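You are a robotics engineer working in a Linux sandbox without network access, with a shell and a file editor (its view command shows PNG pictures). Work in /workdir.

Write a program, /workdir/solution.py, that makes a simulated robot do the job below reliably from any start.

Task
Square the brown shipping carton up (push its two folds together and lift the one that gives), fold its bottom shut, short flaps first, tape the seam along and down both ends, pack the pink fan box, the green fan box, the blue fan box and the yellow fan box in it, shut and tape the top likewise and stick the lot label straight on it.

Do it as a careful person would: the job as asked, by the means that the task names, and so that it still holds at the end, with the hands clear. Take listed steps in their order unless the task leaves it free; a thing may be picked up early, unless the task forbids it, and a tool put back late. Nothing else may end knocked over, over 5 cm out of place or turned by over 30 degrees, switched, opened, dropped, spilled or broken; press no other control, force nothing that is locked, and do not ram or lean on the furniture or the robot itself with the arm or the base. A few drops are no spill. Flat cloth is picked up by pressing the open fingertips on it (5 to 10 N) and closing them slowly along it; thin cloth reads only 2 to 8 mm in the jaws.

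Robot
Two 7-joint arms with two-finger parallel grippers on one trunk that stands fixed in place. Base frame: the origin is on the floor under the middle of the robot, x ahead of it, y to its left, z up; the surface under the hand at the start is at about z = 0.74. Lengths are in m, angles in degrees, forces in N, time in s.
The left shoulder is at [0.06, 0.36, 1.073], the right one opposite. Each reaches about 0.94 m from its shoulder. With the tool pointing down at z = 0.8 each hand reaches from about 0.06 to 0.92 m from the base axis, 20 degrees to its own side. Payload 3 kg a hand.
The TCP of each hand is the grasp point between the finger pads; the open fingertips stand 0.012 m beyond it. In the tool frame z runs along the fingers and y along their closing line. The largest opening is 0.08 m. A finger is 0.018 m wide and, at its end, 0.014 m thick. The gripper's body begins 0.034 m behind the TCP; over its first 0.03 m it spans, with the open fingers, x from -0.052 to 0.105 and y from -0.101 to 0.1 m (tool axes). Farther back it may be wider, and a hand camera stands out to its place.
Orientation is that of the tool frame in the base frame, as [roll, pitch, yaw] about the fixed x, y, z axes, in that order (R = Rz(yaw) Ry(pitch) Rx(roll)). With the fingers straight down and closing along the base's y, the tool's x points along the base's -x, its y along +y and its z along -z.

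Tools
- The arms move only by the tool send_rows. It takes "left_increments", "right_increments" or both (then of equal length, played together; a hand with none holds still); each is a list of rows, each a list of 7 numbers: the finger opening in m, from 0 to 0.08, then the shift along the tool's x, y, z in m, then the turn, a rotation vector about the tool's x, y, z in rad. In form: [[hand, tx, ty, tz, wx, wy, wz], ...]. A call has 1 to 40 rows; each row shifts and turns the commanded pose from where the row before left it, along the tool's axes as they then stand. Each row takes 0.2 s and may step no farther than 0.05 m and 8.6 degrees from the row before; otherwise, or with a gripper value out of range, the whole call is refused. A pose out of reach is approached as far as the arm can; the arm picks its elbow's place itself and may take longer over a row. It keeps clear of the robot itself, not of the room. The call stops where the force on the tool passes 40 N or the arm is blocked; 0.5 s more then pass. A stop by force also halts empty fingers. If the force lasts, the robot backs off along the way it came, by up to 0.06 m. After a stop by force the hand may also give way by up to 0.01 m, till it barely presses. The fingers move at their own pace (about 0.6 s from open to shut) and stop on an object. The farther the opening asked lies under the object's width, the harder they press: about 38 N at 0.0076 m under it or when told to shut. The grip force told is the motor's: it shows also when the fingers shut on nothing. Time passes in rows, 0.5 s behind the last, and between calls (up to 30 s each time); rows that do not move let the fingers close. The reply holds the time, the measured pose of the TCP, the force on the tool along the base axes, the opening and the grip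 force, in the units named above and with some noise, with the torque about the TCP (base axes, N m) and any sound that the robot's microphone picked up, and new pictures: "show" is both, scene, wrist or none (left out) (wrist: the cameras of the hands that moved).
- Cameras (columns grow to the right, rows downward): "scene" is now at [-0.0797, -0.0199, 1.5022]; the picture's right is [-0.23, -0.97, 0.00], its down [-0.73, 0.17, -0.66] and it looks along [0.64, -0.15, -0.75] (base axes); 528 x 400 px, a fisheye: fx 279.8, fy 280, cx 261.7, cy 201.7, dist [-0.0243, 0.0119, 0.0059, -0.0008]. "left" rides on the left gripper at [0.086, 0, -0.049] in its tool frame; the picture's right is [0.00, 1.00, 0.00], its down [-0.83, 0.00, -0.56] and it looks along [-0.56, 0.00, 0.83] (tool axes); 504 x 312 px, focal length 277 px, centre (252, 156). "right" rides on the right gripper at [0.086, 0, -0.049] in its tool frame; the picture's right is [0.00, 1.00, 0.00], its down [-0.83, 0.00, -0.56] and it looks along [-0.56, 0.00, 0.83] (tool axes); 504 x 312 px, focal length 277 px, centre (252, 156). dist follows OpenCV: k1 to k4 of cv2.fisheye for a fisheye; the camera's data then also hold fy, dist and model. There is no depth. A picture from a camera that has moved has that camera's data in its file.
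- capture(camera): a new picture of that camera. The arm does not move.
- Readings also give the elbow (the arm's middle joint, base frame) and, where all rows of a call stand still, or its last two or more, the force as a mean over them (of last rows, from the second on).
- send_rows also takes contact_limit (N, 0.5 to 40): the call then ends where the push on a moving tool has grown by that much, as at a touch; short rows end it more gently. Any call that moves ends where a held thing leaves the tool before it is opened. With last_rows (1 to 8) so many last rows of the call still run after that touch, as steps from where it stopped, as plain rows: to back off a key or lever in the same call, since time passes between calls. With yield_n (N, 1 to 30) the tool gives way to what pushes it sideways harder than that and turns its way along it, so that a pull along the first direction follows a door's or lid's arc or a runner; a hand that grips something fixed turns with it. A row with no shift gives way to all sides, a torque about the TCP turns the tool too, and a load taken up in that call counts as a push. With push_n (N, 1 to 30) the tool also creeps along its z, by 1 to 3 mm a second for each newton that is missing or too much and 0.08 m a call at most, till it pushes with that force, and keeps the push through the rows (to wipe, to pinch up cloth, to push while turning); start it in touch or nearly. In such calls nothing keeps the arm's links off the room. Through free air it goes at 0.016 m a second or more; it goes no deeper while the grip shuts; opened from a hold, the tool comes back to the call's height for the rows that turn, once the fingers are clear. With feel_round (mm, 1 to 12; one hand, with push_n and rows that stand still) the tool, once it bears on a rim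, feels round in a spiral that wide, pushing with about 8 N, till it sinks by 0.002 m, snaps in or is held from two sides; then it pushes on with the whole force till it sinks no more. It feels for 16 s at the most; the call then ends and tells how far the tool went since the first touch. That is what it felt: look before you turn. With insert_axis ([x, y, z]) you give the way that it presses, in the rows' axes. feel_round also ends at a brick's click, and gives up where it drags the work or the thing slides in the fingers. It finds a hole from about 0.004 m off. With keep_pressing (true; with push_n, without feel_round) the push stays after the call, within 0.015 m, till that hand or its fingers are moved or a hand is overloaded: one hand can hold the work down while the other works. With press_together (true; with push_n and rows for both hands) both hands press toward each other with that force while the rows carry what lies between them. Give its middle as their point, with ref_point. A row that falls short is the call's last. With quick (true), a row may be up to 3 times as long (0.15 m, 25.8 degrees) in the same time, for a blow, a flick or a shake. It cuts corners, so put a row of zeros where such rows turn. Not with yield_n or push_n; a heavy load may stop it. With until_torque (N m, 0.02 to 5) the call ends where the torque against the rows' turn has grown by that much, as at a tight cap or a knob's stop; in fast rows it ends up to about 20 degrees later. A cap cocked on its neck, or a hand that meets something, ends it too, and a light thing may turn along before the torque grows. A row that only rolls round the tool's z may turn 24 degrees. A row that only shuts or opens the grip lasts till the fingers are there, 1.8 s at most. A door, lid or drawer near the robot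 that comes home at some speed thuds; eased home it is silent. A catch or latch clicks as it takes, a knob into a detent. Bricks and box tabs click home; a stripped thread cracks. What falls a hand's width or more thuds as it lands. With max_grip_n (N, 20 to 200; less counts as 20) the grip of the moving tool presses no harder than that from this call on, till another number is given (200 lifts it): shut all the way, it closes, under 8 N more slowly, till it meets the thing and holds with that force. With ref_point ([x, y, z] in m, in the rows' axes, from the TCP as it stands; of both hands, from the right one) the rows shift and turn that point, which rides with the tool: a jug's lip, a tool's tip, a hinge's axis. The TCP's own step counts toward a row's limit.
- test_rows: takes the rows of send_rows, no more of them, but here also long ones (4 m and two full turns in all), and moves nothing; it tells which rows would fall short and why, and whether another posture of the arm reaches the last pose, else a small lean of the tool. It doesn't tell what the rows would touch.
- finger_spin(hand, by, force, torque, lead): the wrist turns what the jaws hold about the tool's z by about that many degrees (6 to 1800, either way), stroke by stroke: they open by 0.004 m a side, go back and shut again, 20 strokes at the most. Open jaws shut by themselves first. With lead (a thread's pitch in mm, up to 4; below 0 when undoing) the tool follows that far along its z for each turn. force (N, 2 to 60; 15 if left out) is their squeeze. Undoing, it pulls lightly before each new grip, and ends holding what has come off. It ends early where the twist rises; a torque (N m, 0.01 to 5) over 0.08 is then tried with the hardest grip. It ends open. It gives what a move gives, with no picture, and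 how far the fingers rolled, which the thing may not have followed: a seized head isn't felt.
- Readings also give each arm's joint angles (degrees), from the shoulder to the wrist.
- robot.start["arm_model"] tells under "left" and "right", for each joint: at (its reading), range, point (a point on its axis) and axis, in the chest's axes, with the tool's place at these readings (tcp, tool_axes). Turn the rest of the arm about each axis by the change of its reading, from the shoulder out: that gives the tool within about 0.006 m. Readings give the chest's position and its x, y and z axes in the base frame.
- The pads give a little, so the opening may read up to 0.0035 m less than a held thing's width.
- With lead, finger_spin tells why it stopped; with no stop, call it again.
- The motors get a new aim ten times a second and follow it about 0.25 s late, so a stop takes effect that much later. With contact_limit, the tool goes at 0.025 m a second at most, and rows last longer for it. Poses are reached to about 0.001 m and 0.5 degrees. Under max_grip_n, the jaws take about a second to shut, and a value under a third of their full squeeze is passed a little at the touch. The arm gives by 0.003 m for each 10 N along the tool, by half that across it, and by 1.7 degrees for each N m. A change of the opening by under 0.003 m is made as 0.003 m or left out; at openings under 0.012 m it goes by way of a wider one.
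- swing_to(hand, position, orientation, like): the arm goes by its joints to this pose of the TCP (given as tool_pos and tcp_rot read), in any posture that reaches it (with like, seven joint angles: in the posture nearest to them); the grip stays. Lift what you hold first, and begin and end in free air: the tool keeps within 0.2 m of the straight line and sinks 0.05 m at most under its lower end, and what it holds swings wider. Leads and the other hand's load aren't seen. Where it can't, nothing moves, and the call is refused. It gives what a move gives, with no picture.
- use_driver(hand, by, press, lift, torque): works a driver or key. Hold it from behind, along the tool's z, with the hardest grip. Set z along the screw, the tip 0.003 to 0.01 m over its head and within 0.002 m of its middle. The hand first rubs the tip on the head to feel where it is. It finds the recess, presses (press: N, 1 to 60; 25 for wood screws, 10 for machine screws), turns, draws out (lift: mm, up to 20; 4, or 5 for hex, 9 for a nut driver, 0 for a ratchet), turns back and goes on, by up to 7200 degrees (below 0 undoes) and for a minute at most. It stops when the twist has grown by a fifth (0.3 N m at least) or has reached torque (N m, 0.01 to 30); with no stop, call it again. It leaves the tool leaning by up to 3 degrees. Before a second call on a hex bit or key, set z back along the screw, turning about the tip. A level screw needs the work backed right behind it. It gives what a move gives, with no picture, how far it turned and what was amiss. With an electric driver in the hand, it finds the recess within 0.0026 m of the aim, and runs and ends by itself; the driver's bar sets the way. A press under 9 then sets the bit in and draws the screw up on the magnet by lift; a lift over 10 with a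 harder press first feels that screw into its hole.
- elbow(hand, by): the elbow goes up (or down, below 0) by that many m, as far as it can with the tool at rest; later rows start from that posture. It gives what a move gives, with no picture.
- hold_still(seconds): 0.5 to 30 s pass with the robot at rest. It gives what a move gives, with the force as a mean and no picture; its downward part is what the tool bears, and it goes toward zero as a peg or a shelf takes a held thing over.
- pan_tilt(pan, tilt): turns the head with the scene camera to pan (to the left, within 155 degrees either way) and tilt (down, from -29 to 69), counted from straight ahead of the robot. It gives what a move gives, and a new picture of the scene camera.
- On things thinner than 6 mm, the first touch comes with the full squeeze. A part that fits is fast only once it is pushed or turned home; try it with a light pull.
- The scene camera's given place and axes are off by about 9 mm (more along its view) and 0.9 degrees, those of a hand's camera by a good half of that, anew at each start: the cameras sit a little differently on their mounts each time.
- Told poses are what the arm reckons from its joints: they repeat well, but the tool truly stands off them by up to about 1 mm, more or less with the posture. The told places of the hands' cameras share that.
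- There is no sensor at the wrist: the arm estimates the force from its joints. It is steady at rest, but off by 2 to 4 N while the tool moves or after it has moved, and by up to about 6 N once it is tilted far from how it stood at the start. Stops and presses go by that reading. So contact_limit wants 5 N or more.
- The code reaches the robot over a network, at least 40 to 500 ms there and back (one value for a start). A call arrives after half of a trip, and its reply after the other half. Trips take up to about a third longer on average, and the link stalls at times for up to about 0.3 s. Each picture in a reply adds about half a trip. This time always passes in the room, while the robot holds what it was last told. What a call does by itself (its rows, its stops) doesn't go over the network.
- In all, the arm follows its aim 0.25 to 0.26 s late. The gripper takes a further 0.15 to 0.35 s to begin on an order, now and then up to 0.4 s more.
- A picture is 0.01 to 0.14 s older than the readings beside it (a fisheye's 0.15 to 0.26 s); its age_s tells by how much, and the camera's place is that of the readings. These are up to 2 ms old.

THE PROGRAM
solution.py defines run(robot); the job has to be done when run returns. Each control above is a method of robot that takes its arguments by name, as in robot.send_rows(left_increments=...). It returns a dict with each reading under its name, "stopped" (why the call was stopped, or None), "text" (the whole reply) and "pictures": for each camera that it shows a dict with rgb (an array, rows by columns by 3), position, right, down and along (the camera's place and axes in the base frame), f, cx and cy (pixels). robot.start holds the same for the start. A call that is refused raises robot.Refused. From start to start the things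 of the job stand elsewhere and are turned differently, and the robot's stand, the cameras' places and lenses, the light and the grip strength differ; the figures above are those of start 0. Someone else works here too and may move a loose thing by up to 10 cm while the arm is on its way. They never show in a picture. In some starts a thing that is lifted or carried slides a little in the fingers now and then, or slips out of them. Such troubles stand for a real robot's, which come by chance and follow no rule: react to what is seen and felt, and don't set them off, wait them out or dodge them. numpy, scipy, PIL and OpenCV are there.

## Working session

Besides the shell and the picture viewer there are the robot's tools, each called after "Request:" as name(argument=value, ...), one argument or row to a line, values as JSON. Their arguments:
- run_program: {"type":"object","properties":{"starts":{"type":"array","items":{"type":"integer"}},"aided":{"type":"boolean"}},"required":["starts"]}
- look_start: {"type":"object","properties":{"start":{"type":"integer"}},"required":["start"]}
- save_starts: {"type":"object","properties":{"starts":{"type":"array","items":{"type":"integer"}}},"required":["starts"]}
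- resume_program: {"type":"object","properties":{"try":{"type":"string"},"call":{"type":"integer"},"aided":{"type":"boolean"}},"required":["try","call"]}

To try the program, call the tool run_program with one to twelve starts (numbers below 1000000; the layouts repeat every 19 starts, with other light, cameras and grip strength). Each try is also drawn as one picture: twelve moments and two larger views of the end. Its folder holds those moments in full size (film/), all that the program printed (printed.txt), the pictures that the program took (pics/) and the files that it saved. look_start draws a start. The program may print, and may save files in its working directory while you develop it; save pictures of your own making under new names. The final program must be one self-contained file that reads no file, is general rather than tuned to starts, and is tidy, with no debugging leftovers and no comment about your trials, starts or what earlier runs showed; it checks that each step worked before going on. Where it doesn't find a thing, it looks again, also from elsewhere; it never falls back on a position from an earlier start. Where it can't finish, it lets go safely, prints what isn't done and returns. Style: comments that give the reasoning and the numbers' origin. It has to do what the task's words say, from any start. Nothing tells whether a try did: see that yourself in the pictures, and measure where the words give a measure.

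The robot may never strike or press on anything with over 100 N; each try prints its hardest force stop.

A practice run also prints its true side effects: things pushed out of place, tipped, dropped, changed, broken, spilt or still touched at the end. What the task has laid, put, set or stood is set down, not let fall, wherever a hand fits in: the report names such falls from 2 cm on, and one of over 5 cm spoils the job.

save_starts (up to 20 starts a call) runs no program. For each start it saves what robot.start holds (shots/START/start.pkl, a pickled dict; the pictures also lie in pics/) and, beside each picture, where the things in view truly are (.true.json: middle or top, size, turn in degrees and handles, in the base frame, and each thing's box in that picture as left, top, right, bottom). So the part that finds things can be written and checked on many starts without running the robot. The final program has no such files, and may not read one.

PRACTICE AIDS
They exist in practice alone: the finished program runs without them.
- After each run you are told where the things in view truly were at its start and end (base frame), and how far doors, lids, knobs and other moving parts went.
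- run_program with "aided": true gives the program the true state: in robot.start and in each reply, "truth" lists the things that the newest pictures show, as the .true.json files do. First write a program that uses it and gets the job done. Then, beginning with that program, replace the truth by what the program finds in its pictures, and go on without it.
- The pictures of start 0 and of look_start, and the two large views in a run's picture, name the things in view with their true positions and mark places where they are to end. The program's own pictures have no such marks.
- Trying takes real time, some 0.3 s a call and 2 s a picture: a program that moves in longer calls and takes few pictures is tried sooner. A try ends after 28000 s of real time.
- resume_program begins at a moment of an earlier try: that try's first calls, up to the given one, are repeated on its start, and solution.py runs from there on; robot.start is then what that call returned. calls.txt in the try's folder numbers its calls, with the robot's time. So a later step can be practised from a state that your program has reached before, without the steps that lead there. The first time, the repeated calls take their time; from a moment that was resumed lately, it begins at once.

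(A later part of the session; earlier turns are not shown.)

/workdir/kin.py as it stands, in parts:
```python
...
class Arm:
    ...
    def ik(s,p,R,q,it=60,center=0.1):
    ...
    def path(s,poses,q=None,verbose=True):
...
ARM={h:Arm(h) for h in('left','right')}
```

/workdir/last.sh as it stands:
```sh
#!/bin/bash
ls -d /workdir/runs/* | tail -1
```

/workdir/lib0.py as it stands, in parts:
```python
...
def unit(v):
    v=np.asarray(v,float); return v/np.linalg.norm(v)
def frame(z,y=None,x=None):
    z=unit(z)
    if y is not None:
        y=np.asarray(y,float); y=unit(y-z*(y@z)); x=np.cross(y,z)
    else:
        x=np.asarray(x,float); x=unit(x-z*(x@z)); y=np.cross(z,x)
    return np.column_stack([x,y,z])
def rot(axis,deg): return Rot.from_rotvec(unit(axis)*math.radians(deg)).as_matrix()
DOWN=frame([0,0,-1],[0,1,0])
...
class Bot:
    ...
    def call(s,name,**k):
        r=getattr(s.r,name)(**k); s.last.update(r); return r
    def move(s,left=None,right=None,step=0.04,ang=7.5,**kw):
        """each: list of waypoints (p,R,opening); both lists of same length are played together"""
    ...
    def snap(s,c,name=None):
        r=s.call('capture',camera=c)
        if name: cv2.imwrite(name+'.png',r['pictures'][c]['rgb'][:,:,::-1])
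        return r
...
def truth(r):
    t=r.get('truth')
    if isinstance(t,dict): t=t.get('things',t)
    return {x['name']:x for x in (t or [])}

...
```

View /workdir/v/a.png

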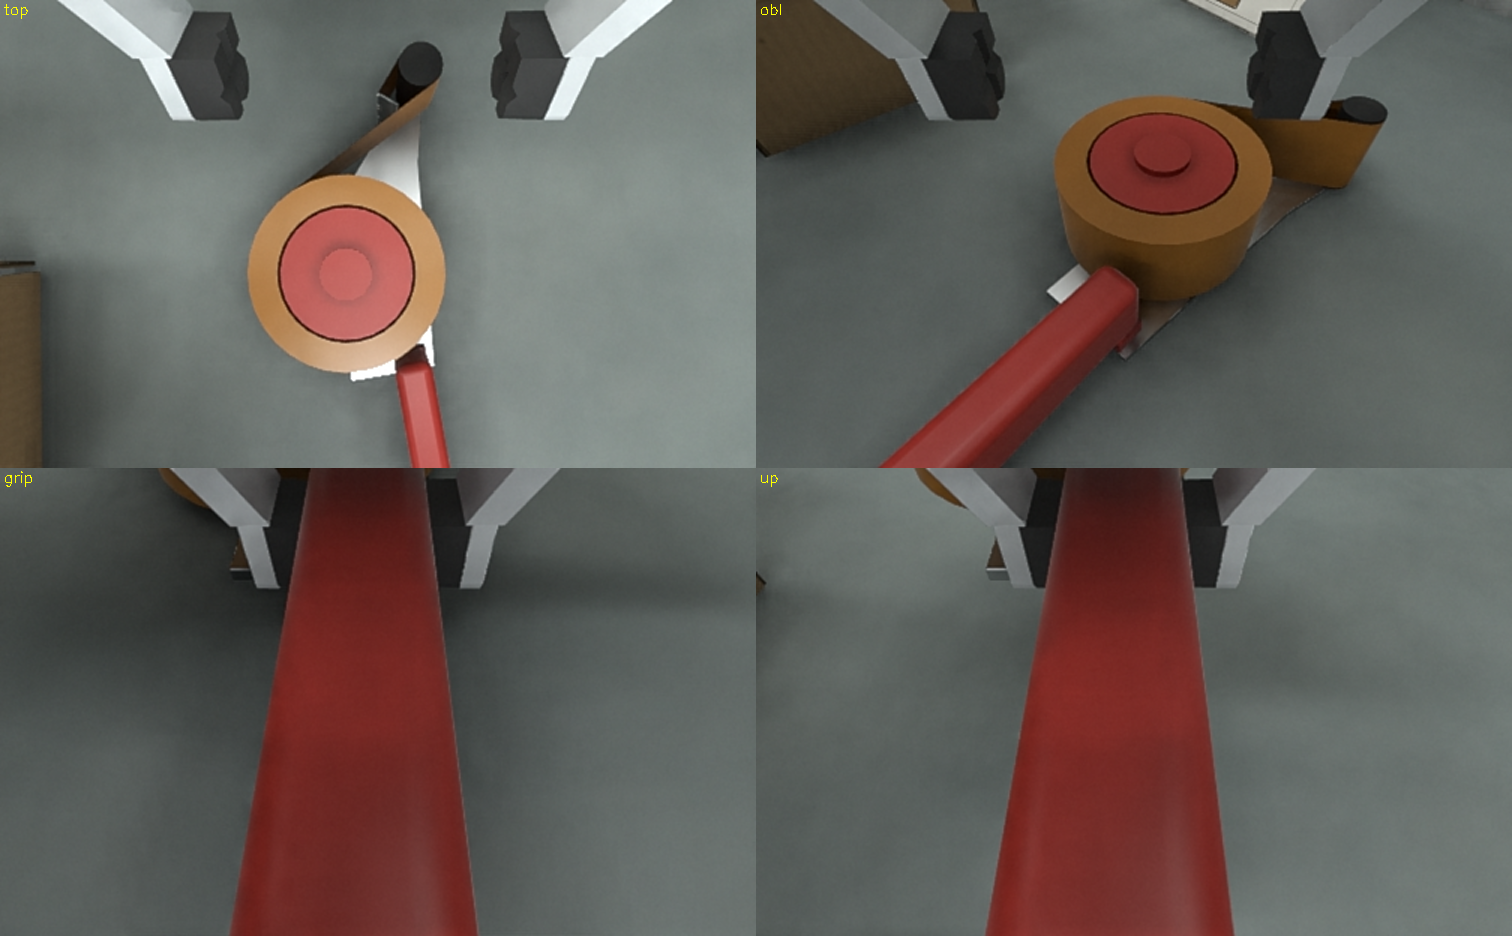

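```bash
cd /workdir; cat > k2.py <<'EOF'
from kin import *
exec(open('lib0.py').read())
def gunpose(roller,gam,d,delta):
    u=-d; g=math.radians(gam)
    gx=math.cos(g)*u+math.sin(g)*Z; gy=-math.sin(g)*u+math.cos(g)*Z; Gm=np.column_stack([gx,gy,np.cross(gx,gy)])
    return roller+Gm@np.array([-0.1965,0.0335,0]),Gm@rot(Y,-delta)@DOWN
import sys
for az,delta,c in ((90,0,[0.54,-0.16]),(90,25,[0.54,-0.16]),(90,25,[0.45,-0.2]),(120,25,[0.5,-0.16]),(90,25,[0.65,-0.2])):
  d=rot(Z,az)@X
  for top in (0.93,0.85):
    C=np.array([*c,top]); print('az',az,'delta',delta,C)
    P=[(np.array([0.54,-0.54,0.95]),rot(Y,-delta)@DOWN),gunpose(C-d*0.17+Z*0.05,275,d,delta),gunpose(C-d*0.135-Z*0.06,272,d,delta),gunpose(C+Z*0.012,285,d,delta),gunpose(C+d*0.135,325,d,delta),gunpose(C+d*0.135-Z*0.07,325,d,delta),gunpose(C+d*0.135-Z*0.07,300,d,delta)]
    ARM['right'].path(P)
EOF
python3 k2.py | cut -c1-150
```

```text
az 90 delta 0 [ 0.54 -0.16  0.93]
0 [ 0.54 -0.54  0.95] [  0   4 -21 133   2  43 -22] err 0mm 0deg elbow [ 0.16 -0.39  1.38] wrist [ 0.46 -0.51  1.16] 
1 [ 0.54  -0.346  1.179] [-40 -44  43 153 164  31  32] err 3mm 6deg elbow [-0.04 -0.21  1.34] wrist [ 0.33 -0.29  1.25] <<<<
2 [ 0.54  -0.322  1.068] [-63 -82  88 159 164  43  78] err 24mm 18deg elbow [-0.01 -0.04  1.12] wrist [ 0.33 -0.24  1.08] <<<<
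3 [ 0.54  -0.142  1.14 ] [-54 -87  83 138 162  12  86] err 0mm 0deg elbow [-0.06 -0.06  1.1 ] wrist [ 0.33 -0.06  1.12] 
4 [0.54  0.117 1.07 ] [-70 -76 110  91 128 -30  76] err 0mm 0deg elbow [ 0.03 -0.04  1.12] wrist [0.33 0.18 1.01] 
5 [0.54  0.117 1.   ] [-71 -84 112  89 130 -31  82] err 0mm 0deg elbow [ 0.03 -0.03  1.07] wrist [0.33 0.18 0.94] 
6 [0.54  0.044 1.047] [-61 -90 100 107 143 -15 101] err 0mm 0deg elbow [-0.02 -0.04  1.06] wrist [0.33 0.11 0.99] 
az 90 delta 0 [ 0.54 -0.16  0.85]
0 [ 0.54 -0.54  0.95] [  0   4 -21 133   2  43 -22] err 0mm 0deg elbow [ 0.16 -0.39  1.38] wrist [ 0.46 -0.51  1.16] 
1 [ 0.54  -0.346  1.099] [  3 -26  -1 160 164  45  -8] err 27mm 19deg elbow [-0.   -0.37  1.39] wrist [ 0.33 -0.35  1.18] <<<<
2 [ 0.54  -0.322  0.988] [ 28  -7 -22 165 164  69  -7] err 63mm 22deg elbow [ 0.11 -0.37  1.4 ] wrist [ 0.32 -0.33  1.07] <<<<
3 [ 0.54  -0.142  1.06 ] [ 78 -19 -45 164 164  72 -43] err 154mm 52deg elbow [ 0.11 -0.42  1.39] wrist [ 0.28 -0.21  1.1 ] <<<<
4 [0.54  0.117 0.99 ] [ 70  17  -9 144 164  79 -73] err 251mm 80deg elbow [ 0.13 -0.2   1.35] wrist [ 0.24 -0.03  1.01] <<<<
5 [0.54  0.117 0.92 ] [ -14   99   76  120  164  108 -138] err 18mm 3deg elbow [ 0.38 -0.36  1.  ] wrist [0.34 0.03 0.94] <<<<
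6 [0.54  0.044 0.967] [ -28   99   78  134  164  107 -118] err 8mm 2deg elbow [ 0.37 -0.43  1.01] wrist [ 0.33 -0.04  0.97] <<<<
az 90 delta 25 [ 0.54 -0.16  0.93]
0 [ 0.54 -0.54  0.95] [ 15   0 -32 147  37  12 -53] err 0mm 0deg elbow [ 0.14 -0.39  1.39] wrist [ 0.4  -0.47  1.12] 
1 [ 0.54  -0.346  1.179] [-21 -29  32 140 134  -3  58] err 0mm 0deg elbow [-0.01 -0.29  1.38] wrist [ 0.37 -0.26  1.3 ] 
2 [ 0.54  -0.322  1.068] [-54 -43  68 150 147  19  68] err 0mm 0deg elbow [ 0.01 -0.16  1.32] wrist [ 0.37 -0.24  1.18] 
3 [ 0.54  -0.142  1.14 ] [-51 -38  86 127 132 -16  83] err 0mm 0deg elbow [ 0.   -0.16  1.32] wrist [ 0.36 -0.03  1.21] 
4 [0.54  0.117 1.07 ] [-91 -71 120  49 158 -33  36] err 135mm 35deg elbow [ 0.14 -0.05  1.13] wrist [0.35 0.28 1.13] <<<<
5 [0.54  0.117 1.   ] [-91 -77 122  50 158 -33  42] err 126mm 32deg elbow [ 0.14 -0.04  1.1 ] wrist [0.35 0.28 1.04] <<<<
6 [0.54  0.044 1.047] [-77 -58 117  89 153 -33  66] err 21mm 5deg elbow [ 0.07 -0.06  1.21] wrist [0.37 0.17 1.11] <<<<
az 90 delta 25 [ 0.54 -0.16  0.85]
0 [ 0.54 -0.54  0.95] [ 15   0 -32 147  37  12 -53] err 0mm 0deg elbow [ 0.14 -0.39  1.39] wrist [ 0.4  -0.47  1.12] 
1 [ 0.54  -0.346  1.099] [-40 -31  48 146 154  10  43] err 0mm 0deg elbow [ 0.01 -0.24  1.37] wrist [ 0.38 -0.27  1.24] 
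2 [ 0.54  -0.322  0.988] [-67 -51  85 153 161  30  67] err 0mm 0deg elbow [ 0.04 -0.11  1.28] wrist [ 0.37 -0.24  1.1 ] 
3 [ 0.54  -0.142  1.06 ] [-57 -54  94 132 140  -5  89] err 0mm 0deg elbow [-0.01 -0.1   1.25] wrist [ 0.35 -0.03  1.12] 
4 [0.54  0.117 0.99 ] [-92 -78 123  49 157 -33  43] err 126mm 32deg elbow [ 0.14 -0.04  1.09] wrist [0.35 0.28 1.03] <<<<
5 [0.54  0.117 0.92 ] [-94 -85 127  44 155 -33  49] err 131mm 34deg elbow [ 0.15 -0.05  1.05] wrist [0.34 0.28 0.95] <<<<
6 [0.54  0.044 0.967] [-79 -65 122  90 148 -33  78] err 10mm 3deg elbow [ 0.07 -0.05  1.17] wrist [0.36 0.17 1.01] <<<<
az 90 delta 25 [ 0.45 -0.2   0.93]
0 [ 0.54 -0.54  0.95] [ 15   0 -32 147  37  12 -53] err 0mm 0deg elbow [ 0.14 -0.39  1.39] wrist [ 0.4  -0.47  1.12] 
1 [ 0.45  -0.386  1.179] [  4 -45   9 155 121 -10  64] err 0mm 0deg elbow [-0.1  -0.36  1.36] wrist [ 0.28 -0.3   1.29] 
2 [ 0.45  -0.362  1.068] [-29 -48  43 165 144  16  62] err 0mm 0deg elbow [-0.08 -0.22  1.33] wrist [ 0.28 -0.28  1.19] 
3 [ 0.45  -0.182  1.14 ] [-25 -43  67 143 135 -18  81] err 0mm 0deg elbow [-0.08 -0.21  1.32] wrist [ 0.27 -0.07  1.21] 
4 [0.45  0.077 1.07 ] [-68 -67 109  82 162 -33  40] err 92mm 24deg elbow [ 0.02 -0.05  1.17] wrist [0.27 0.24 1.11] <<<<
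5 [0.45  0.077 1.   ] [-69 -73 114  83 162 -33  47] err 83mm 21deg elbow [ 0.02 -0.04  1.14] wrist [0.27 0.24 1.03] <<<<
6 [0.45  0.004 1.047] [-57 -55 109 111 150 -33  74] err 10mm 3deg elbow [-0.02 -0.09  1.23] wrist [0.27 0.13 1.1 ] <<<<
az 90 delta 25 [ 0.45 -0.2   0.85]
0 [ 0.54 -0.54  0.95] [ 15   0 -32 147  37  12 -53] err 0mm 0deg elbow [ 0.14 -0.39  1.39] wrist [ 0.4  -0.47  1.12] 
1 [ 0.45  -0.386  1.099] [-17 -43  24 161 144   7  46] err 0mm 0deg elbow [-0.08 -0.28  1.35] wrist [ 0.29 -0.31  1.24] 
2 [ 0.45  -0.362  0.988] [-44 -46  62 169 162  29  53] err 0mm 0deg elbow [-0.03 -0.17  1.32] wrist [ 0.28 -0.29  1.12] 
3 [ 0.45  -0.182  1.06 ] [-36 -56  83 148 143  -6  88] err 0mm 0deg elbow [-0.1  -0.14  1.26] wrist [ 0.26 -0.07  1.12] 
4 [0.45  0.077 0.99 ] [-69 -73 115  83 161 -33  49] err 83mm 21deg elbow [ 0.02 -0.04  1.13] wrist [0.27 0.24 1.02] <<<<
5 [0.45  0.077 0.92 ] [-72 -80 119  80 162 -33  55] err 82mm 21deg elbow [ 0.03 -0.04  1.09] wrist [0.27 0.23 0.94] <<<<
6 [0.45  0.004 0.967] [-61 -61 118 112 146 -33  87] err 0mm 0deg elbow [-0.02 -0.07  1.19] wrist [0.26 0.13 1.  ] 
az 120 delta 25 [ 0.5  -0.16  0.93]
0 [ 0.54 -0.54  0.95] [ 15   0 -32 147  37  12 -53] err 0mm 0deg elbow [ 0.14 -0.39  1.39] wrist [ 0.4  -0.47  1.12] 
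1 [ 0.593 -0.321  1.179] [ 20 -22 -13 140  93  15  69] err 0mm 0deg elbow [ 0.02 -0.39  1.4 ] wrist [ 0.4  -0.33  1.29] 
2 [ 0.581 -0.3    1.068] [ 20 -14 -14 144 123  22  40] err 0mm 0deg elbow [ 0.07 -0.38  1.4 ] wrist [ 0.41 -0.33  1.21] 
3 [ 0.491 -0.144  1.14 ] [ -9 -32  43 144 142   6  43] err 0mm 0deg elbow [-0.05 -0.29  1.37] wrist [ 0.3  -0.14  1.27] 
4 [0.362 0.08  1.07 ] [-35 -58 105 124 128 -25  71] err 0mm 0deg elbow [-0.12 -0.13  1.22] wrist [0.14 0.11 1.07] 
5 [0.362 0.08  1.   ] [-37 -69 111 124 131 -21  79] err 0mm 0deg elbow [-0.14 -0.11  1.16] wrist [0.14 0.11 0.99] 
6 [0.398 0.017 1.047] [-29 -64  94 138 138   0  85] err 0mm 0deg elbow [-0.15 -0.15  1.2 ] wrist [0.18 0.03 1.09] 
az 120 delta 25 [ 0.5  -0.16  0.85]
0 [ 0.54 -0.54  0.95] [ 15   0 -32 147  37  12 -53] err 0mm 0deg elbow [ 0.14 -0.39  1.39] wrist [ 0.4  -0.47  1.12] 
1 [ 0.593 -0.321  1.099] [ 25 -16 -20 141 115  19  44] err 0mm 0deg elbow [ 0.06 -0.39  1.4 ] wrist [ 0.42 -0.34  1.24] 
2 [ 0.581 -0.3    0.988] [ 24  -4 -20 145 134  32  26] err 0mm 0deg elbow [ 0.12 -0.36  1.39] wrist [ 0.43 -0.34  1.15] 
3 [ 0.491 -0.144  1.06 ] [-22 -30  54 148 161  16  26] err 0mm 0deg elbow [-0.02 -0.25  1.37] wrist [ 0.32 -0.15  1.2 ] 
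4 [0.362 0.08  0.99 ] [-37 -70 112 124 131 -20  81] err 0mm 0deg elbow [-0.14 -0.11  1.15] wrist [0.14 0.1  0.98] 
5 [0.362 0.08  0.92 ] [-39 -79 118 121 135 -19  87] err 0mm 0deg elbow [-0.14 -0.1   1.09] wrist [0.14 0.1  0.9 ] 
6 [0.398 0.017 0.967] [-32 -77 104 138 149   6  88] err 0mm 0deg elbow [-0.16 -0.13  1.12] wrist [0.18 0.03 1.  ] 
az 90 delta 25 [ 0.65 -0.2   0.93]
0 [ 0.54 -0.54  0.95] [ 15   0 -32 147  37  12 -53] err 0mm 0deg elbow [ 0.14 -0.39  1.39] wrist [ 0.4  -0.47  1.12] 
1 [ 0.65  -0.386  1.179] [-26  -7  27 117 154  -4  25] err 0mm 0deg elbow [ 0.11 -0.34  1.4 ] wrist [ 0.5  -0.34  1.33] 
2 [ 0.65  -0.362  1.068] [-86 -26  87 130 149  17  52] err 0mm 0deg elbow [ 0.13 -0.22  1.36] wrist [ 0.49 -0.29  1.2 ] 
3 [ 0.65  -0.182  1.14 ] [-78 -36  99 115 127 -10  81] err 0mm 0deg elbow [ 0.1  -0.15  1.32] wrist [ 0.47 -0.07  1.21] 
4 [0.65  0.077 1.07 ] [-115  -69  153   34  127  -33   38] err 141mm 37deg elbow [ 0.23 -0.08  1.12] wrist [0.45 0.24 1.12] <<<<
5 [0.65  0.077 1.   ] [-114  -76  152   35  127  -33   45] err 134mm 35deg elbow [ 0.23 -0.08  1.08] wrist [0.45 0.24 1.04] <<<<
6 [0.65  0.004 1.047] [-97 -57 126  78 144 -33  66] err 7mm 2deg elbow [ 0.16 -0.08  1.2 ] wrist [0.48 0.13 1.11] <<<<
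az 90 delta 25 [ 0.65 -0.2   0.85]
0 [ 0.54 -0.54  0.95] [ 15   0 -32 147  37  12 -53] err 0mm 0deg elbow [ 0.14 -0.39  1.39] wrist [ 0.4  -0.47  1.12] 
1 [ 0.65  -0.386  1.099] [ -7  -3   4 123 164   6  -4] err 17mm 14deg elbow [ 0.13 -0.36  1.39] wrist [ 0.5  -0.38  1.27] <<<<
2 [ 0.65  -0.362  0.988] [ 17   7 -17 130 164  22   0] err 2mm 16deg elbow [ 0.18 -0.35  1.38] wrist [ 0.5  -0.36  1.15] 
3 [ 0.65  -0.182  1.06 ] [ 99  51 -80 117 147   0  73] err 0mm 0deg elbow [ 0.1  -0.1   1.26] wrist [ 0.47 -0.07  1.15] 
4 [0.65  0.077 0.99 ] [ 66  77 -27  34 126 -33  46] err 133mm 35deg elbow [ 0.23 -0.08  1.07] wrist [0.45 0.24 1.03] <<<<
5 [0.65  0.077 0.92 ] [ 62  81 -12  35 110 -33  55] err 143mm 38deg elbow [ 0.23 -0.08  1.04] wrist [0.44 0.24 0.95] <<<<
6 [0.65  0.004 0.967] [ 82  63 -48  82 132 -33  83] err 0mm 0deg elbow [ 0.16 -0.06  1.17] wrist [0.47 0.13 1.01] 
```

```bash
cd /workdir; cat > k2.py <<'EOF'
from kin import *
exec(open('lib0.py').read())
def gunpose(roller,gam,d,delta):
    u=-d; g=math.radians(gam)
    gx=math.cos(g)*u+math.sin(g)*Z; gy=-math.sin(g)*u+math.cos(g)*Z; Gm=np.column_stack([gx,gy,np.cross(gx,gy)])
    return roller+Gm@np.array([-0.1965,0.0335,0]),Gm@rot(Y,-delta)@DOWN
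A=ARM['right']
def ev(az,delta,c,top,gf=320):
    d=rot(Z,az)@X; C=np.array([*c,top])
    P=[gunpose(C-d*0.135-Z*0.06,272,d,delta),gunpose(C+Z*0.012,285,d,delta),gunpose(C+d*0.135+Z*0.01,gf,d,delta),gunpose(C+d*0.135-Z*0.07,gf,d,delta),gunpose(C+d*0.135-Z*0.07,300,d,delta)]
    q=np.radians([10,10,0,130,90,60,0.]); m=1e9; dist=9; sw=0
    for p,R in P:
        q,ep,ea,Pt=A.ik(p,R,q,it=60)
        if ep>0.002: return None
        mm=np.degrees(np.minimum(q-A.lo,A.hi-q))[:6]; m=min(m,mm.min()); dist=min(dist,np.linalg.norm((Pt[4]-Pt[0])[:2])); sw=max(sw,1.39-Pt[3][2])
    return m,dist,sw
for delta in (0,25):
  for c in ([0.48,-0.1],[0.48,-0.25],[0.58,-0.05],[0.58,-0.2],[0.58,-0.33],[0.68,-0.2]):
    s=f'delta {delta} c {c}: '
    for az in (105,120,135,150,165,180,195):
        r=[ev(az,delta,c,t) for t in (0.93,0.85)]
        s+=f' {az}:'+('   --      ' if None in r else f'{min(x[0] for x in r):3.0f}/{min(x[1] for x in r):.2f}/{max(x[2] for x in r):.2f}')
    print(s)
EOF
time python3 k2.py
```

```text
delta 0 c [0.48, -0.1]:  105:   --       120:   --       135:   --       150:   --       165:   --       180:   --       195:   --      
delta 0 c [0.48, -0.25]:  105:   --       120:   --       135:   --       150:   --       165:   --       180:   --       195:  7/0.24/0.11
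delta 0 c [0.58, -0.05]:  105:   --       120:   --       135:   --       150:   --       165:  9/0.25/0.11 180:  5/0.22/0.15 195: 12/0.27/0.21
delta 0 c [0.58, -0.2]:  105:   --       120:   --       135:   --       150:   --       165:   --       180:  1/0.20/0.15 195: 17/0.30/0.19
delta 0 c [0.58, -0.33]:  105:   --       120:   --       135:   --       150:   --       165:   --       180: 12/0.27/0.17 195: 31/0.37/0.21
delta 0 c [0.68, -0.2]:  105:   --       120:   --       135:   --       150: 14/0.28/0.14 165: 11/0.26/0.19 180: 18/0.30/0.27 195:   --      
delta 25 c [0.48, -0.1]:  105:   --       120:  2/0.35/0.26 135:  9/0.32/0.33 150:  0/0.28/0.38 165:   --       180:   --       195:   --      
delta 25 c [0.48, -0.25]:  105:  2/0.29/0.26 120:  8/0.26/0.32 135:  0/0.23/0.36 150:   --       165:   --       180:   --       195:   --      
delta 25 c [0.58, -0.05]:  105:   --       120:   --       135:   --       150:   --       165:   --       180:  3/0.21/0.12 195:  0/0.19/0.16
delta 25 c [0.58, -0.2]:  105:  0/0.40/0.27 120:  2/0.37/0.34 135:  0/0.32/0.40 150:   --       165:   --       180:   --       195:  2/0.20/0.14
delta 25 c [0.58, -0.33]:  105:  5/0.35/0.33 120:  0/0.31/0.38 135:   --       150:   --       165:   --       180:   --       195: 16/0.29/0.15
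delta 25 c [0.68, -0.2]:  105:  1/0.49/0.28 120:   --       135:   --       150:   --       165:  9/0.24/0.15 180:  7/0.23/0.22 195:   --      
real	0m3.624s
user	0m3.654s
sys	0m0.052s
```

```bash
cd /workdir; cat > aik.py <<'EOF'
import numpy as np, math
SH={'left':np.array([0.06,0.36,1.073]),'right':np.array([0.06,-0.36,1.073])}
d3,a4,d5,a7,TL=0.316,0.0825,0.384,0.088,0.207
L1=math.hypot(d3,a4); L2=math.hypot(d5,a4); B1=math.atan2(a4,d3); B2=math.atan2(a4,d5)
def nrm(v): return v/np.linalg.norm(v,axis=-1,keepdims=True)
def dot(a,b): return (a*b).sum(-1)
def postures(h,p,R,n=72):
    """all arm postures for a tool pose: dict of arrays; angles in the robot's readings up to sign"""
    S=SH[h]; z=R[:,2]; ph=np.arange(n)*2*np.pi/n
    u=np.cos(ph)[:,None]*R[:,0]+np.sin(ph)[:,None]*R[:,1]     # from j7 axis to wrist centre
    W=p-TL*z+a7*u
    W=W                                                       # j5/j6 centre lies in the plane TL behind the TCP
    v=W-S; D=np.linalg.norm(v,axis=1); e=v/D[:,None]
    ce=(L1**2+L2**2-D**2)/(2*L1*L2); ok=abs(ce)<1; el=np.arccos(np.clip(ce,-1,1))
    j4=np.pi-el+B1+B2
    aw=np.arccos(np.clip((L2**2+D**2-L1**2)/(2*L2*D),-1,1)); af=aw+B2   # forearm axis off the shoulder-wrist line
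    a6=np.cross(z,u); out=[]
    for s in (1,-1):
        # f=cos(af)e - sin(af) m, m unit normal to e, towards the elbow; f.a6=0
        k=a6-e*dot(a6,e)[:,None]; kn=np.linalg.norm(k,axis=1); k=k/np.maximum(kn,1e-9)[:,None]
        c=np.cos(af)*dot(e,a6)/np.sin(af)/np.maximum(kn,1e-9); good=ok&(abs(c)<1); c=np.clip(c,-1,1)
        m=c[:,None]*k+s*np.sqrt(1-c*c)[:,None]*np.cross(e,k)
        f=np.cos(af)[:,None]*e-np.sin(af)[:,None]*m
        E=W-L2*(np.cos(aw)[:,None]*e-np.sin(aw)[:,None]*m)
        as_=np.arccos(np.clip((L1**2+D**2-L2**2)/(2*L1*D),-1,1))+B1
        up=np.cos(as_)[:,None]*e+np.sin(as_)[:,None]*m
        a4x=np.cross(m,e)
        j6=np.arctan2(dot(f,-u),dot(f,z))
        j5=np.arctan2(dot(np.cross(a4x,-a6),f),dot(a4x,-a6))
        j2=np.arccos(up[:,2])
        sw=np.arccos(np.clip(dot(m,nrm(np.array([0,0,1.])-e*e[:,2:3])),-1,1))
        out.append(np.column_stack([np.degrees(np.column_stack([j2,j4,j5,j6,ph,sw])),E,W])[good])
    return np.vstack(out)
def margin(P):
    j6=np.where(P[:,3]<-100,P[:,3]+360,P[:,3])
    return np.minimum.reduce([99-P[:,0],174-P[:,1],P[:,1]-45,164-abs(P[:,2]),j6+33,179-j6])
def best(h,p,R,maxsw=50):
    P=postures(h,p,R)
    if len(P): P=P[P[:,5]<maxsw]
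    if not len(P): return -99,None
    m=margin(P); i=m.argmax(); return m[i],P[i]
if __name__=='__main__':
    from kin import *
    np.set_printoptions(precision=2,suppress=True,linewidth=200)
    A=ARM['right']
    for q in ([20,5,4,130,0,48,28],[-10,23,-7,121,70,107,-57],[-21,-29,32,140,134,-3,58]):
        p,R,_,Pt=A.fk(np.radians(q)); P=postures('right',p,R,720); i=np.linalg.norm(P[:,6:9]-Pt[3],axis=1).argmin(); print(q,P[i],Pt[3],Pt[4])
EOF
python3 aik.py
```

```text
[20, 5, 4, 130, 0, 48, 28] [   4.99  130.01 -179.99   48.    332.      0.35    0.16   -0.32    1.38    0.46   -0.18    1.17] [ 0.16 -0.32  1.38] [ 0.46 -0.18  1.17]
[-10, 23, -7, 121, 70, 107, -57] [  23.    121.   -109.98  107.04   57.      2.78    0.25   -0.4     1.33    0.53   -0.5     1.07] [ 0.25 -0.4   1.33] [ 0.53 -0.5   1.07]
[-21, -29, 32, 140, 134, -3, 58] [ 28.99 139.99 -46.01  -3.02 302.    18.17  -0.01  -0.29   1.38   0.37  -0.26   1.3 ] [-0.01 -0.29  1.38] [ 0.37 -0.26  1.3 ]
```

```bash
cd /workdir; sed -i 's/np.cross(a4x,-a6),f),dot(a4x,-a6)/np.cross(a4x,a6),f),dot(a4x,a6)/' aik.py; python3 aik.py; cat > k2.py <<'EOF'
from aik import *
exec(open('lib0.py').read())
def gunpose(roller,gam,d,delta):
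    u=-d; g=math.radians(gam)
    gx=math.cos(g)*u+math.sin(g)*Z; gy=-math.sin(g)*u+math.cos(g)*Z; Gm=np.column_stack([gx,gy,np.cross(gx,gy)])
    return roller+Gm@np.array([-0.1965,0.0335,0]),Gm@rot(Y,-delta)@DOWN
def ev(h,az,delta,c,gf):
    d=rot(Z,az)@X; m=1e9; dist=9
    for top in (0.93,0.85):
      C=np.array([*c,top])
      for p,R in [gunpose(C-d*0.135-Z*0.06,272,d,delta),gunpose(C-d*0.135+Z*0.01,272,d,delta),gunpose(C+Z*0.012,285,d,delta),gunpose(C+d*0.135+Z*0.01,gf,d,delta),gunpose(C+d*0.135-Z*0.07,gf,d,delta),gunpose(C+d*0.135-Z*0.07,300,d,delta)]:
        mm,P=best(h,p,R,45); m=min(m,mm)
        if P is not None: dist=min(dist,np.linalg.norm((p-0.207*R[:,2]-SH[h])[:2]))
    return m,dist
import sys
for h,AZ in (('right',range(90,286,15)),('left',range(0,136,15))):
 for delta in (0,25):
  print(h,'delta',delta,'   ',''.join(f'{a:8d}' for a in AZ))
  for c in ([0.46,-0.1],[0.46,-0.25],[0.55,-0.05],[0.55,-0.2],[0.55,-0.33],[0.65,-0.1],[0.65,-0.3]):
    s=f'{str(c):16}'
    for az in AZ:
        m,d=ev(h,az,delta,c,315)
        s+='   --   ' if m<0 else f' {m:3.0f}/{d*100:2.0f} '
    print(s)
EOF
time python3 k2.py
```

```text
[20, 5, 4, 130, 0, 48, 28] [  4.99 130.01   0.01  48.   332.     0.35   0.16  -0.32   1.38   0.46  -0.18   1.17] [ 0.16 -0.32  1.38] [ 0.46 -0.18  1.17]
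[-10, 23, -7, 121, 70, 107, -57] [ 23.   121.    70.02 107.04  57.     2.78   0.25  -0.4    1.33   0.53  -0.5    1.07] [ 0.25 -0.4   1.33] [ 0.53 -0.5   1.07]
[-21, -29, 32, 140, 134, -3, 58] [ 28.99 139.99 133.99  -3.02 302.    18.17  -0.01  -0.29   1.38   0.37  -0.26   1.3 ] [-0.01 -0.29  1.38] [ 0.37 -0.26  1.3 ]
right delta 0           90     105     120     135     150     165     180     195     210     225     240     255     270     285
[0.46, -0.1]       4/22    --      --      2/27    --      --      --      --     14/29   32/37   27/46   16/54    8/61    5/66 
[0.46, -0.25]      --      --      5/21    --      --      --      --     12/26   27/35   42/43   39/50   35/56   33/61   25/62 
[0.55, -0.05]     14/32    --      --      --      --     12/26    5/26    8/31   15/38    --      --      --      --      --   
[0.55, -0.2]       --      --      2/31    --      1/20    --      --     18/32   26/40    9/49    --      --      --      --   
[0.55, -0.33]      --      1/29    --      --      --      --     14/30   33/38   22/47    9/55    --      --      --      --   
[0.65, -0.1]       0/40    --      --      --      9/34   19/32   15/34    --      --      --      --      --      --      --   
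[0.65, -0.3]       --      --      --     12/28    9/27    8/30   14/37    --      --      --      --      --      --      --   
right delta 25           90     105     120     135     150     165     180     195     210     225     240     255     270     285
[0.46, -0.1]      11/24    5/27   21/30   19/29    8/24    --      --      --      --     17/33   29/42   20/51   15/59   15/65 
[0.46, -0.25]      7/22   14/23   12/22    2/18    --      --      --      --     15/31   31/40   42/48   39/55   40/59   25/60 
[0.55, -0.05]     24/34   10/37   20/40   23/39    4/33    --      8/22    --     11/31    --      --      --      --      --   
[0.55, -0.2]       6/30   20/33   22/32    7/27    --      --      --      2/26   21/35   12/45    --      --      --      --   
[0.55, -0.33]     20/31   21/30    9/25    --      --      --      --     19/33   24/43   14/52    7/60    6/66    --      --   
[0.65, -0.1]      18/41   15/45   23/45   10/41    --      8/29   15/29    --      --      --      --      --      --      --   
[0.65, -0.3]      17/41   21/40    7/35    --     10/23    3/24    9/31    --      --      --      --      --      --      --   
left delta 0            0      15      30      45      60      75      90     105     120     135
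[0.46, -0.1]      26/35    3/36    --      --      --      3/31   14/29    8/30   15/36    --   
[0.46, -0.25]      5/47    --      --      --      --     25/41    --      --      --      --   
[0.55, -0.05]     10/39   21/38    --      --      --      --     16/32   16/32   16/35    --   
[0.55, -0.2]       --      9/49    --      --      --     10/44    7/42    --      --      --   
[0.55, -0.33]      --      --      --      --      --      --      --      --      --      --   
[0.65, -0.1]       --      --      1/50    --      --      --     18/44    --      --      --   
[0.65, -0.3]       --      --      --      --      --      --      --      --      --      --   
left delta 25            0      15      30      45      60      75      90     105     120     135
[0.46, -0.1]      18/36   18/38   12/41   24/42   14/39    --      1/26   12/25    6/29    --   
[0.46, -0.25]      --     18/51   23/55   24/54    4/46    --      --      --      --      --   
[0.55, -0.05]      --     20/39   15/42   18/46   22/45    6/39    --     15/28   10/29    --   
[0.55, -0.2]       --      --     17/54   31/55   13/52    --      --      --      --      --   
[0.55, -0.33]      --      --      4/66   24/65    --      --      --      --      --      --   
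[0.65, -0.1]       --      --      5/52   20/56   30/56    9/50    --      --      --      --   
[0.65, -0.3]       --      --      --      8/70    --      --      --      --      --      --   
real	0m2.099s
user	0m2.180s
sys	0m0.052s
```

```bash
cd /workdir; sed -i "s/-0.1965,0.0335,0/-0.2365,0.0335,0.004/; s/for h,AZ in .*/for h,AZ in (('right',range(75,256,15)),):/; s/for delta in (0,25)/for delta in (35,45,55)/" k2.py; python3 k2.py
```

```text
right delta 35           75      90     105     120     135     150     165     180     195     210     225     240     255
[0.46, -0.1]       8/25   14/25   19/28   24/31   22/30   13/26    5/18    --      --      --     10/29   26/39   18/49 
[0.46, -0.25]      7/19   11/23   14/25   12/23    4/20    --      --      --      --     10/28   27/38   40/47   38/54 
[0.55, -0.05]      --     24/35   35/38   41/41   39/40   27/34   11/25    2/19    --      0/26    --      --      --   
[0.55, -0.2]      20/29   26/32   30/35   27/33   18/29    8/21    --      --      --     13/31    7/42    --      --   
[0.55, -0.33]     21/29   26/33   24/31   16/27    7/20    --      --      --     11/30   20/40   11/50    4/58    4/65 
[0.65, -0.1]       --     21/43   41/47   49/47   35/43   18/35    3/27   11/24    --      --      --      --      --   
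[0.65, -0.3]      36/38   41/43   42/41   31/37   16/29    3/21    4/20    --      --      --      --      --      --   
right delta 45           75      90     105     120     135     150     165     180     195     210     225     240     255
[0.46, -0.1]       8/26   11/27   17/30   22/34   20/32   14/29   10/21    --      --      --      4/26   24/37   23/47 
[0.46, -0.25]      7/21   10/25   11/27   13/25    6/23    --      --      --      --      4/26   22/36   38/44   42/52 
[0.55, -0.05]      --      6/37   35/40   40/44   38/42   28/36   18/28    4/19    5/17    --      --      --      --   
[0.55, -0.2]      18/31   23/34   28/38   27/36   18/32   14/24    --      --      --      7/28   11/39    0/49    --   
[0.55, -0.33]     19/32   25/35   22/33   15/30   12/22    --      --      --      5/27   23/37   16/48   13/56   16/62 
[0.65, -0.1]       --      2/45   44/49   48/49   43/46   31/37   16/28    4/24    --      --      --      --      --   
[0.65, -0.3]      33/41   43/45   41/44   32/39   20/31    8/22    5/18    3/23    --      --      --      --      --   
right delta 55           75      90     105     120     135     150     165     180     195     210     225     240     255
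[0.46, -0.1]       --     11/30   17/33   25/37   24/34   13/32    7/23    0/14    --      --      --     17/34   28/44 
[0.46, -0.25]      7/24   11/28   16/30   12/28    7/26    3/17    --      --      --      --     16/33   32/41   47/49 
[0.55, -0.05]      --      --     32/43   43/47   40/45   28/39   16/30    9/21    3/16    2/21    --      --      --   
[0.55, -0.2]      15/33   24/37   32/40   30/38   19/35   11/26    3/16    --      --      0/25   16/36   11/47   11/56 
[0.55, -0.33]     20/34   28/38   26/36   16/33    9/25    2/15    --      --      --     18/34   23/45   23/53   26/59 
[0.65, -0.1]       --      --     32/52   54/52   44/48   29/40   19/30    --      --      --      --      --      --   
[0.65, -0.3]      18/44   44/48   44/46   33/42   19/34   14/24    4/18    --      --      --      --      --      --   
```

```bash
cd /workdir; cat > lib1.py <<'EOF'
P_='brown shipping carton '
def A(b,keys=None,cam='scene'):
    T=truth(b.snap(cam)); c=T.get('brown shipping carton')
    s=' '.join(f"{''.join(w[0] for w in n[len(P_):].split())}={t['now']}" for n,t in sorted(T.items()) if 'now' in t)
    g=T.get('red tape gun')
    return s+(f" C{c['centre']} {c['yaw']} {c['tilt']}" if c else '')+(f" G{g['centre']} {g['yaw']} {g['tilt']}" if g else '')
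def F(b,tag='',hands=('left','right')):
    L=b.last; print(tag,*[f"| {h[0]} {L[h+'_tool_pos']} F{L[h+'_contact_force']} T{L[h+'_wrist_torque']} o{L[h+'_opening']}" for h in hands])
def short_flaps(b,C,e,rim):
    f=np.cross(e,Z); R=frame(-Z,y=e)
    def at(s,lat,h): return (np.array([*C[:2],rim+h+0.012])+s*e*(0.122-lat+0.054)+f*0.027,R,0.08)
    def both(L,**k): return b.move(left=[at(1,*a) for a in L],right=[at(-1,*a) for a in L],**k)
    both([(-0.02,0.13),(-0.015,0.07)])
    both([(0.0,0.07),(0.025,0.063),(0.045,0.048),(0.057,0.025),(0.06,0.002)],step=0.008); F(b,'90'); print(A(b))
    both([(0.06,-0.030)],step=0.005); F(b,'125'); print(A(b))
    both([(0.06,0.01)],step=0.01); both([(0.06,0.06),(0.03,0.14)]); print(A(b))
def long_flaps(b,C,e,rim):
    f=np.cross(e,Z)
    def at(s,a,r=0.062,off=0.0):
        t=np.radians(a); o=np.array([*C[:2],rim])+s*f*0.087
        R=frame(-Z*math.cos(.44)-s*f*math.sin(.44),x=s*f)
        tip=o+(-s*f*np.sin(t)+Z*np.cos(t))*r+(s*f*np.cos(t)+Z*np.sin(t))*(0.002+off)
        return (tip-R@np.array([-0.009 if a<65 else 0.009,0,0.012]),R,0.06)
    def both(L,**k): return b.move(left=[at(-1,*a) for a in L],right=[at(1,*a) for a in L],**k)
    up=lambda w,d:(w[0]+d,w[1],w[2])
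    b.move(left=up(at(-1,0,off=0.02),Z*0.1),right=up(at(1,0,off=0.02),Z*0.1))
    both([(0,0.062,0.02)])
    both([(a,) for a in range(0,61,10)]+[(66,0.047),(75,0.047),(82,0.047)],step=0.008); F(b,'82'); print(A(b))
    b.move(left=up(at(-1,82,0.047),Z*0.1-f*0.03),right=up(at(1,82,0.047),Z*0.1+f*0.03),step=0.015); print(A(b))
EOF
cat > e5.py <<'EOF'
def run(robot):
    b=Bot(robot)
    b.move(left=[([0.57,0.08,1.0],frame([0,-1,0],x=[0.7,0,0.7])),([0.57,0.08,1.1],frame([0,-1,-0.3],x=[-0.5,0,1])),([0.55,0.1,1.12],DOWN)],
           right=[([0.57,-0.4,1.0],frame([0,1,0],x=[0.7,0,0.7])),([0.57,-0.4,1.1],frame([0,1,-0.3],x=[-0.5,0,1])),([0.55,-0.4,1.12],DOWN)])
    C=np.array([0.540,-0.163,0]); e=unit([0.002,0.244,0])
    short_flaps(b,C,e,0.923)
    long_flaps(b,C,e,0.927)
EOF
cat lib0.py lib1.py e5.py > solution.py
```

```text
(no output)
```

Request:
resume_program(
  try="018_start4",
  call=44,
  aided=true,
)

```text
start 4: the program ran to its end; ended at 129 s after 15 calls; force stops 1, the hardest at 47 N; side effects: none; picture: runs/021_start4/film.png
truly, at the start (base frame, m): brown shipping carton middle [0.545, -0.085, 0.742], turned -90.0 degrees; pink fan box middle [0.51, 0.115, 0.759], turned 0.0 degrees; brown shipping carton inside top [0.5, -0.085, 0.828], turned -90.0 degrees; green fan box middle [0.643, 0.307, 0.759], turned 76.0 degrees; blue fan box middle [0.512, 0.334, 0.759], turned 163.0 degrees; yellow fan box middle [0.744, 0.33, 0.759], turned -110.0 degrees; lot label middle [0.695, 0.13, 0.815], turned -90.0 degrees; brown shipping carton left wall middle [0.545, -0.05, 0.749], turned to 2.0 degrees (shut 90.0, open 0.0); brown shipping carton left bottom flap middle [0.455, -0.05, 0.749], turned to 0.0 degrees (shut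 90.0, open 0.0); brown shipping carton front bottom flap middle [0.451, -0.085, 0.742], turned to 0.0 degrees (shut 90.0, open 0.0); brown shipping carton left top flap middle [0.635, -0.05, 0.749], turned to 0.0 degrees (shut 90.0, open 0.0); brown shipping carton back wall middle [0.545, -0.255, 0.752], turned to 178.0 degrees (shut 90.0, open 0.0); brown shipping carton front top flap middle [0.639, -0.085, 0.742], turned to 0.0 degrees (shut 90.0, open 0.0); brown shipping carton back bottom flap middle [0.451, -0.255, 0.752], turned to 0.0 degrees (shut 90.0, open 0.0); brown shipping carton back top flap middle [0.639, -0.255, 0.752], turned to 0.0 degrees (shut 90.0, open 0.0); label feeder middle [0.721, 0.13, 0.777], turned -90.0 degrees
truly, at the end (base frame, m): brown shipping carton middle [0.453, -0.161, 0.876], turned -91.0 degrees; pink fan box middle [0.509, 0.121, 0.759], turned 3.0 degrees; green fan box middle [0.643, 0.307, 0.759], turned 76.0 degrees; blue fan box middle [0.512, 0.334, 0.759], turned 163.0 degrees; yellow fan box middle [0.744, 0.33, 0.759], turned -110.0 degrees; lot label middle [0.695, 0.13, 0.815], turned -90.0 degrees; brown shipping carton back bottom flap middle [0.627, -0.165, 0.97], turned to 0.7 degrees (shut 90.0, open 0.0); brown shipping carton front bottom flap middle [0.454, -0.161, 0.97], turned to 1.3 degrees (shut 90.0, open 0.0); brown shipping carton left bottom flap middle [0.541, -0.081, 0.941], turned to 65.6 degrees (shut 90.0, open 0.0); brown shipping carton right bottom flap middle [0.539, -0.246, 0.941], turned to 65.7 degrees (shut 90.0, open 0.0); brown shipping carton back wall middle [0.627, -0.165, 0.876], turned to 90.3 degrees (shut 90.0, open 0.0); brown shipping carton left wall middle [0.542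, -0.041, 0.876], turned to 89.7 degrees (shut 90.0, open 0.0); brown shipping carton right wall middle [0.538, -0.285, 0.876], turned to 89.7 degrees (shut 90.0, open 0.0); brown shipping carton back top flap middle [0.626, -0.165, 0.783], turned to 1.4 degrees (shut 90.0, open 0.0); brown shipping carton front top flap middle [0.455, -0.161, 0.783], turned to 1.5 degrees (shut 90.0, open 0.0); brown shipping carton left top flap middle [0.542, -0.041, 0.787], turned to 0.0 degrees (shut 90.0, open 0.0)
truly, parts that move: brown shipping carton left wall turns from 90 (shut) to 0 (open) degrees: 2 at the start, 2 to 90.9 on the way, 89.7 at the end; brown shipping carton left bottom flap turns from 90 (shut) to 0 (open) degrees: 0 at the start, 0 to 123.6 on the way, 65.6 at the end; brown shipping carton front bottom flap turns from 90 (shut) to 0 (open) degrees: 0 at the start, 0 to 5.6 on the way, 1.3 at the end; brown shipping carton left top flap turns from 90 (shut) to 0 (open) degrees: 0 at the start, 0 to 0 on the way, 0 at the end; brown shipping carton back wall turns from 90 (shut) to 0 (open) degrees: 178 at the start, 89.1 to 178 on the way, 90.3 at the end; brown shipping carton front top flap turns from 90 (shut) to 0 (open) degrees: 0 at the start, 0 to 2 on the way, 1.5 at the end; brown shipping carton back bottom flap turns from 90 (shut) to 0 (open) degrees: 0 at the start, 0 to 5.6 on the way, 0.7 at the end; brown shipping carton back top flap turns from 90 (shut) to 0 (open) degrees: 0 at the start, -0.2 to 1.4 on the way, 1.4 at the end
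90 | l [0.5676, -0.0484, 0.9384] F[-1.6, -2.2, 4.0] T[-0.19, -0.13, 0.1] o0.0801 | r [0.5659, -0.2761, 0.9383] F[0.5, 2.0, 3.2] T[0.35, 0.13, 0.0] o0.0801
bbf=0.0 btf=0.0 bw=89.2 fbf=0.1 lbf=88.2 ltf=0.0 lw=90.8 rbf=88.7 rtf=-0.0 rw=90.8 C[0.453, -0.164, 0.876] -90.0 90
125 | l [0.5672, -0.0476, 0.9059] F[-0.1, 1.9, 3.3] T[-0.38, -0.01, -0.04] o0.0801 | r [0.5661, -0.2768, 0.9059] F[-0.2, -0.8, 3.5] T[0.31, -0.24, 0.13] o0.0801
bbf=0.0 btf=0.1 bw=89.2 fbf=0.1 lbf=123.5 ltf=0.0 lw=90.8 rbf=123.3 rtf=-0.0 rw=90.8 C[0.454, -0.164, 0.876] -90.0 90
bbf=0.0 btf=0.2 bw=89.3 fbf=0.1 lbf=65.8 ltf=0.0 lw=90.7 rbf=65.9 rtf=-0.0 rw=90.7 C[0.453, -0.164, 0.876] -90.0 90
STOP stopped in row 9 (right hand): the force on the tool passed its limit at 47 N (the readings are from after the stop); the commanded pose is now the measured one []
82 | l [0.4422, -0.1668, 0.9939] F[-3.9, 2.3, -0.3] T[-0.06, -0.11, 0.08] o0.0599 | r [0.6328, -0.1673, 1.0001] F[5.6, -1.3, -1.0] T[0.25, 0.18, -0.07] o0.0599
bbf=5.6 btf=0.1 bw=90.1 fbf=5.6 ftf=2.0 lbf=65.8 lw=89.9 rbf=65.8 rtf=-0.0 rw=89.9 C[0.451, -0.164, 0.876] -91.0 90
bbf=0.7 btf=1.4 bw=90.3 fbf=1.3 ftf=1.5 lbf=65.6 ltf=0.0 lw=89.7 rbf=65.7 rw=89.7 C[0.453, -0.161, 0.876] -91.0 90
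```

```bash
cd /workdir; cat $(./last.sh)/calls.txt | tail -16; cat > e5.py <<'EOF'
def run(robot):
    b=Bot(robot)
    C=np.array([0.540,-0.163,0]); e=unit([0.002,0.244,0]); rim=0.923
    f=np.cross(e,Z); R=frame(-Z,y=e)
    def at(s,lat,h): return (np.array([*C[:2],rim+h+0.012])+s*e*(0.122-lat+0.054)+f*0.027,R,0.08)
    def both(L,**k): return b.move(left=[at(1,*a) for a in L],right=[at(-1,*a) for a in L],**k)
    b.call('hold_still',seconds=30); F(b); print('held 30',A(b))
    both([(0.06,0.04)],step=0.01); print('rel',A(b))
    for i in range(3):
        both([(0.06,-0.03),(0.06,0.04)],step=0.01); print('again',A(b))
    for lat,h in ((0.05,-0.033),(0.042,-0.036),(0.036,-0.038),(0.03,-0.038)):
        both([(0.06,0),(lat,h)],step=0.005); F(b); print(lat,h,A(b)); both([(lat,-0.01),(0.06,0.04)],step=0.01); print('rel',A(b))
EOF
cat lib0.py lib1.py e5.py > solution.py
```

```text
44 91.3 s capture
45 98.2 s send_rows
46 100.9 s send_rows
47 105.2 s send_rows
48 105.6 s capture
49 108.0 s send_rows
50 108.3 s capture
51 111.0 s send_rows
52 112.9 s send_rows
53 113.3 s capture
54 120.4 s send_rows
55 122.6 s send_rows
56 125.3 s send_rows
57 125.7 s capture
58 127.7 s send_rows
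59 128.2 s capture
```

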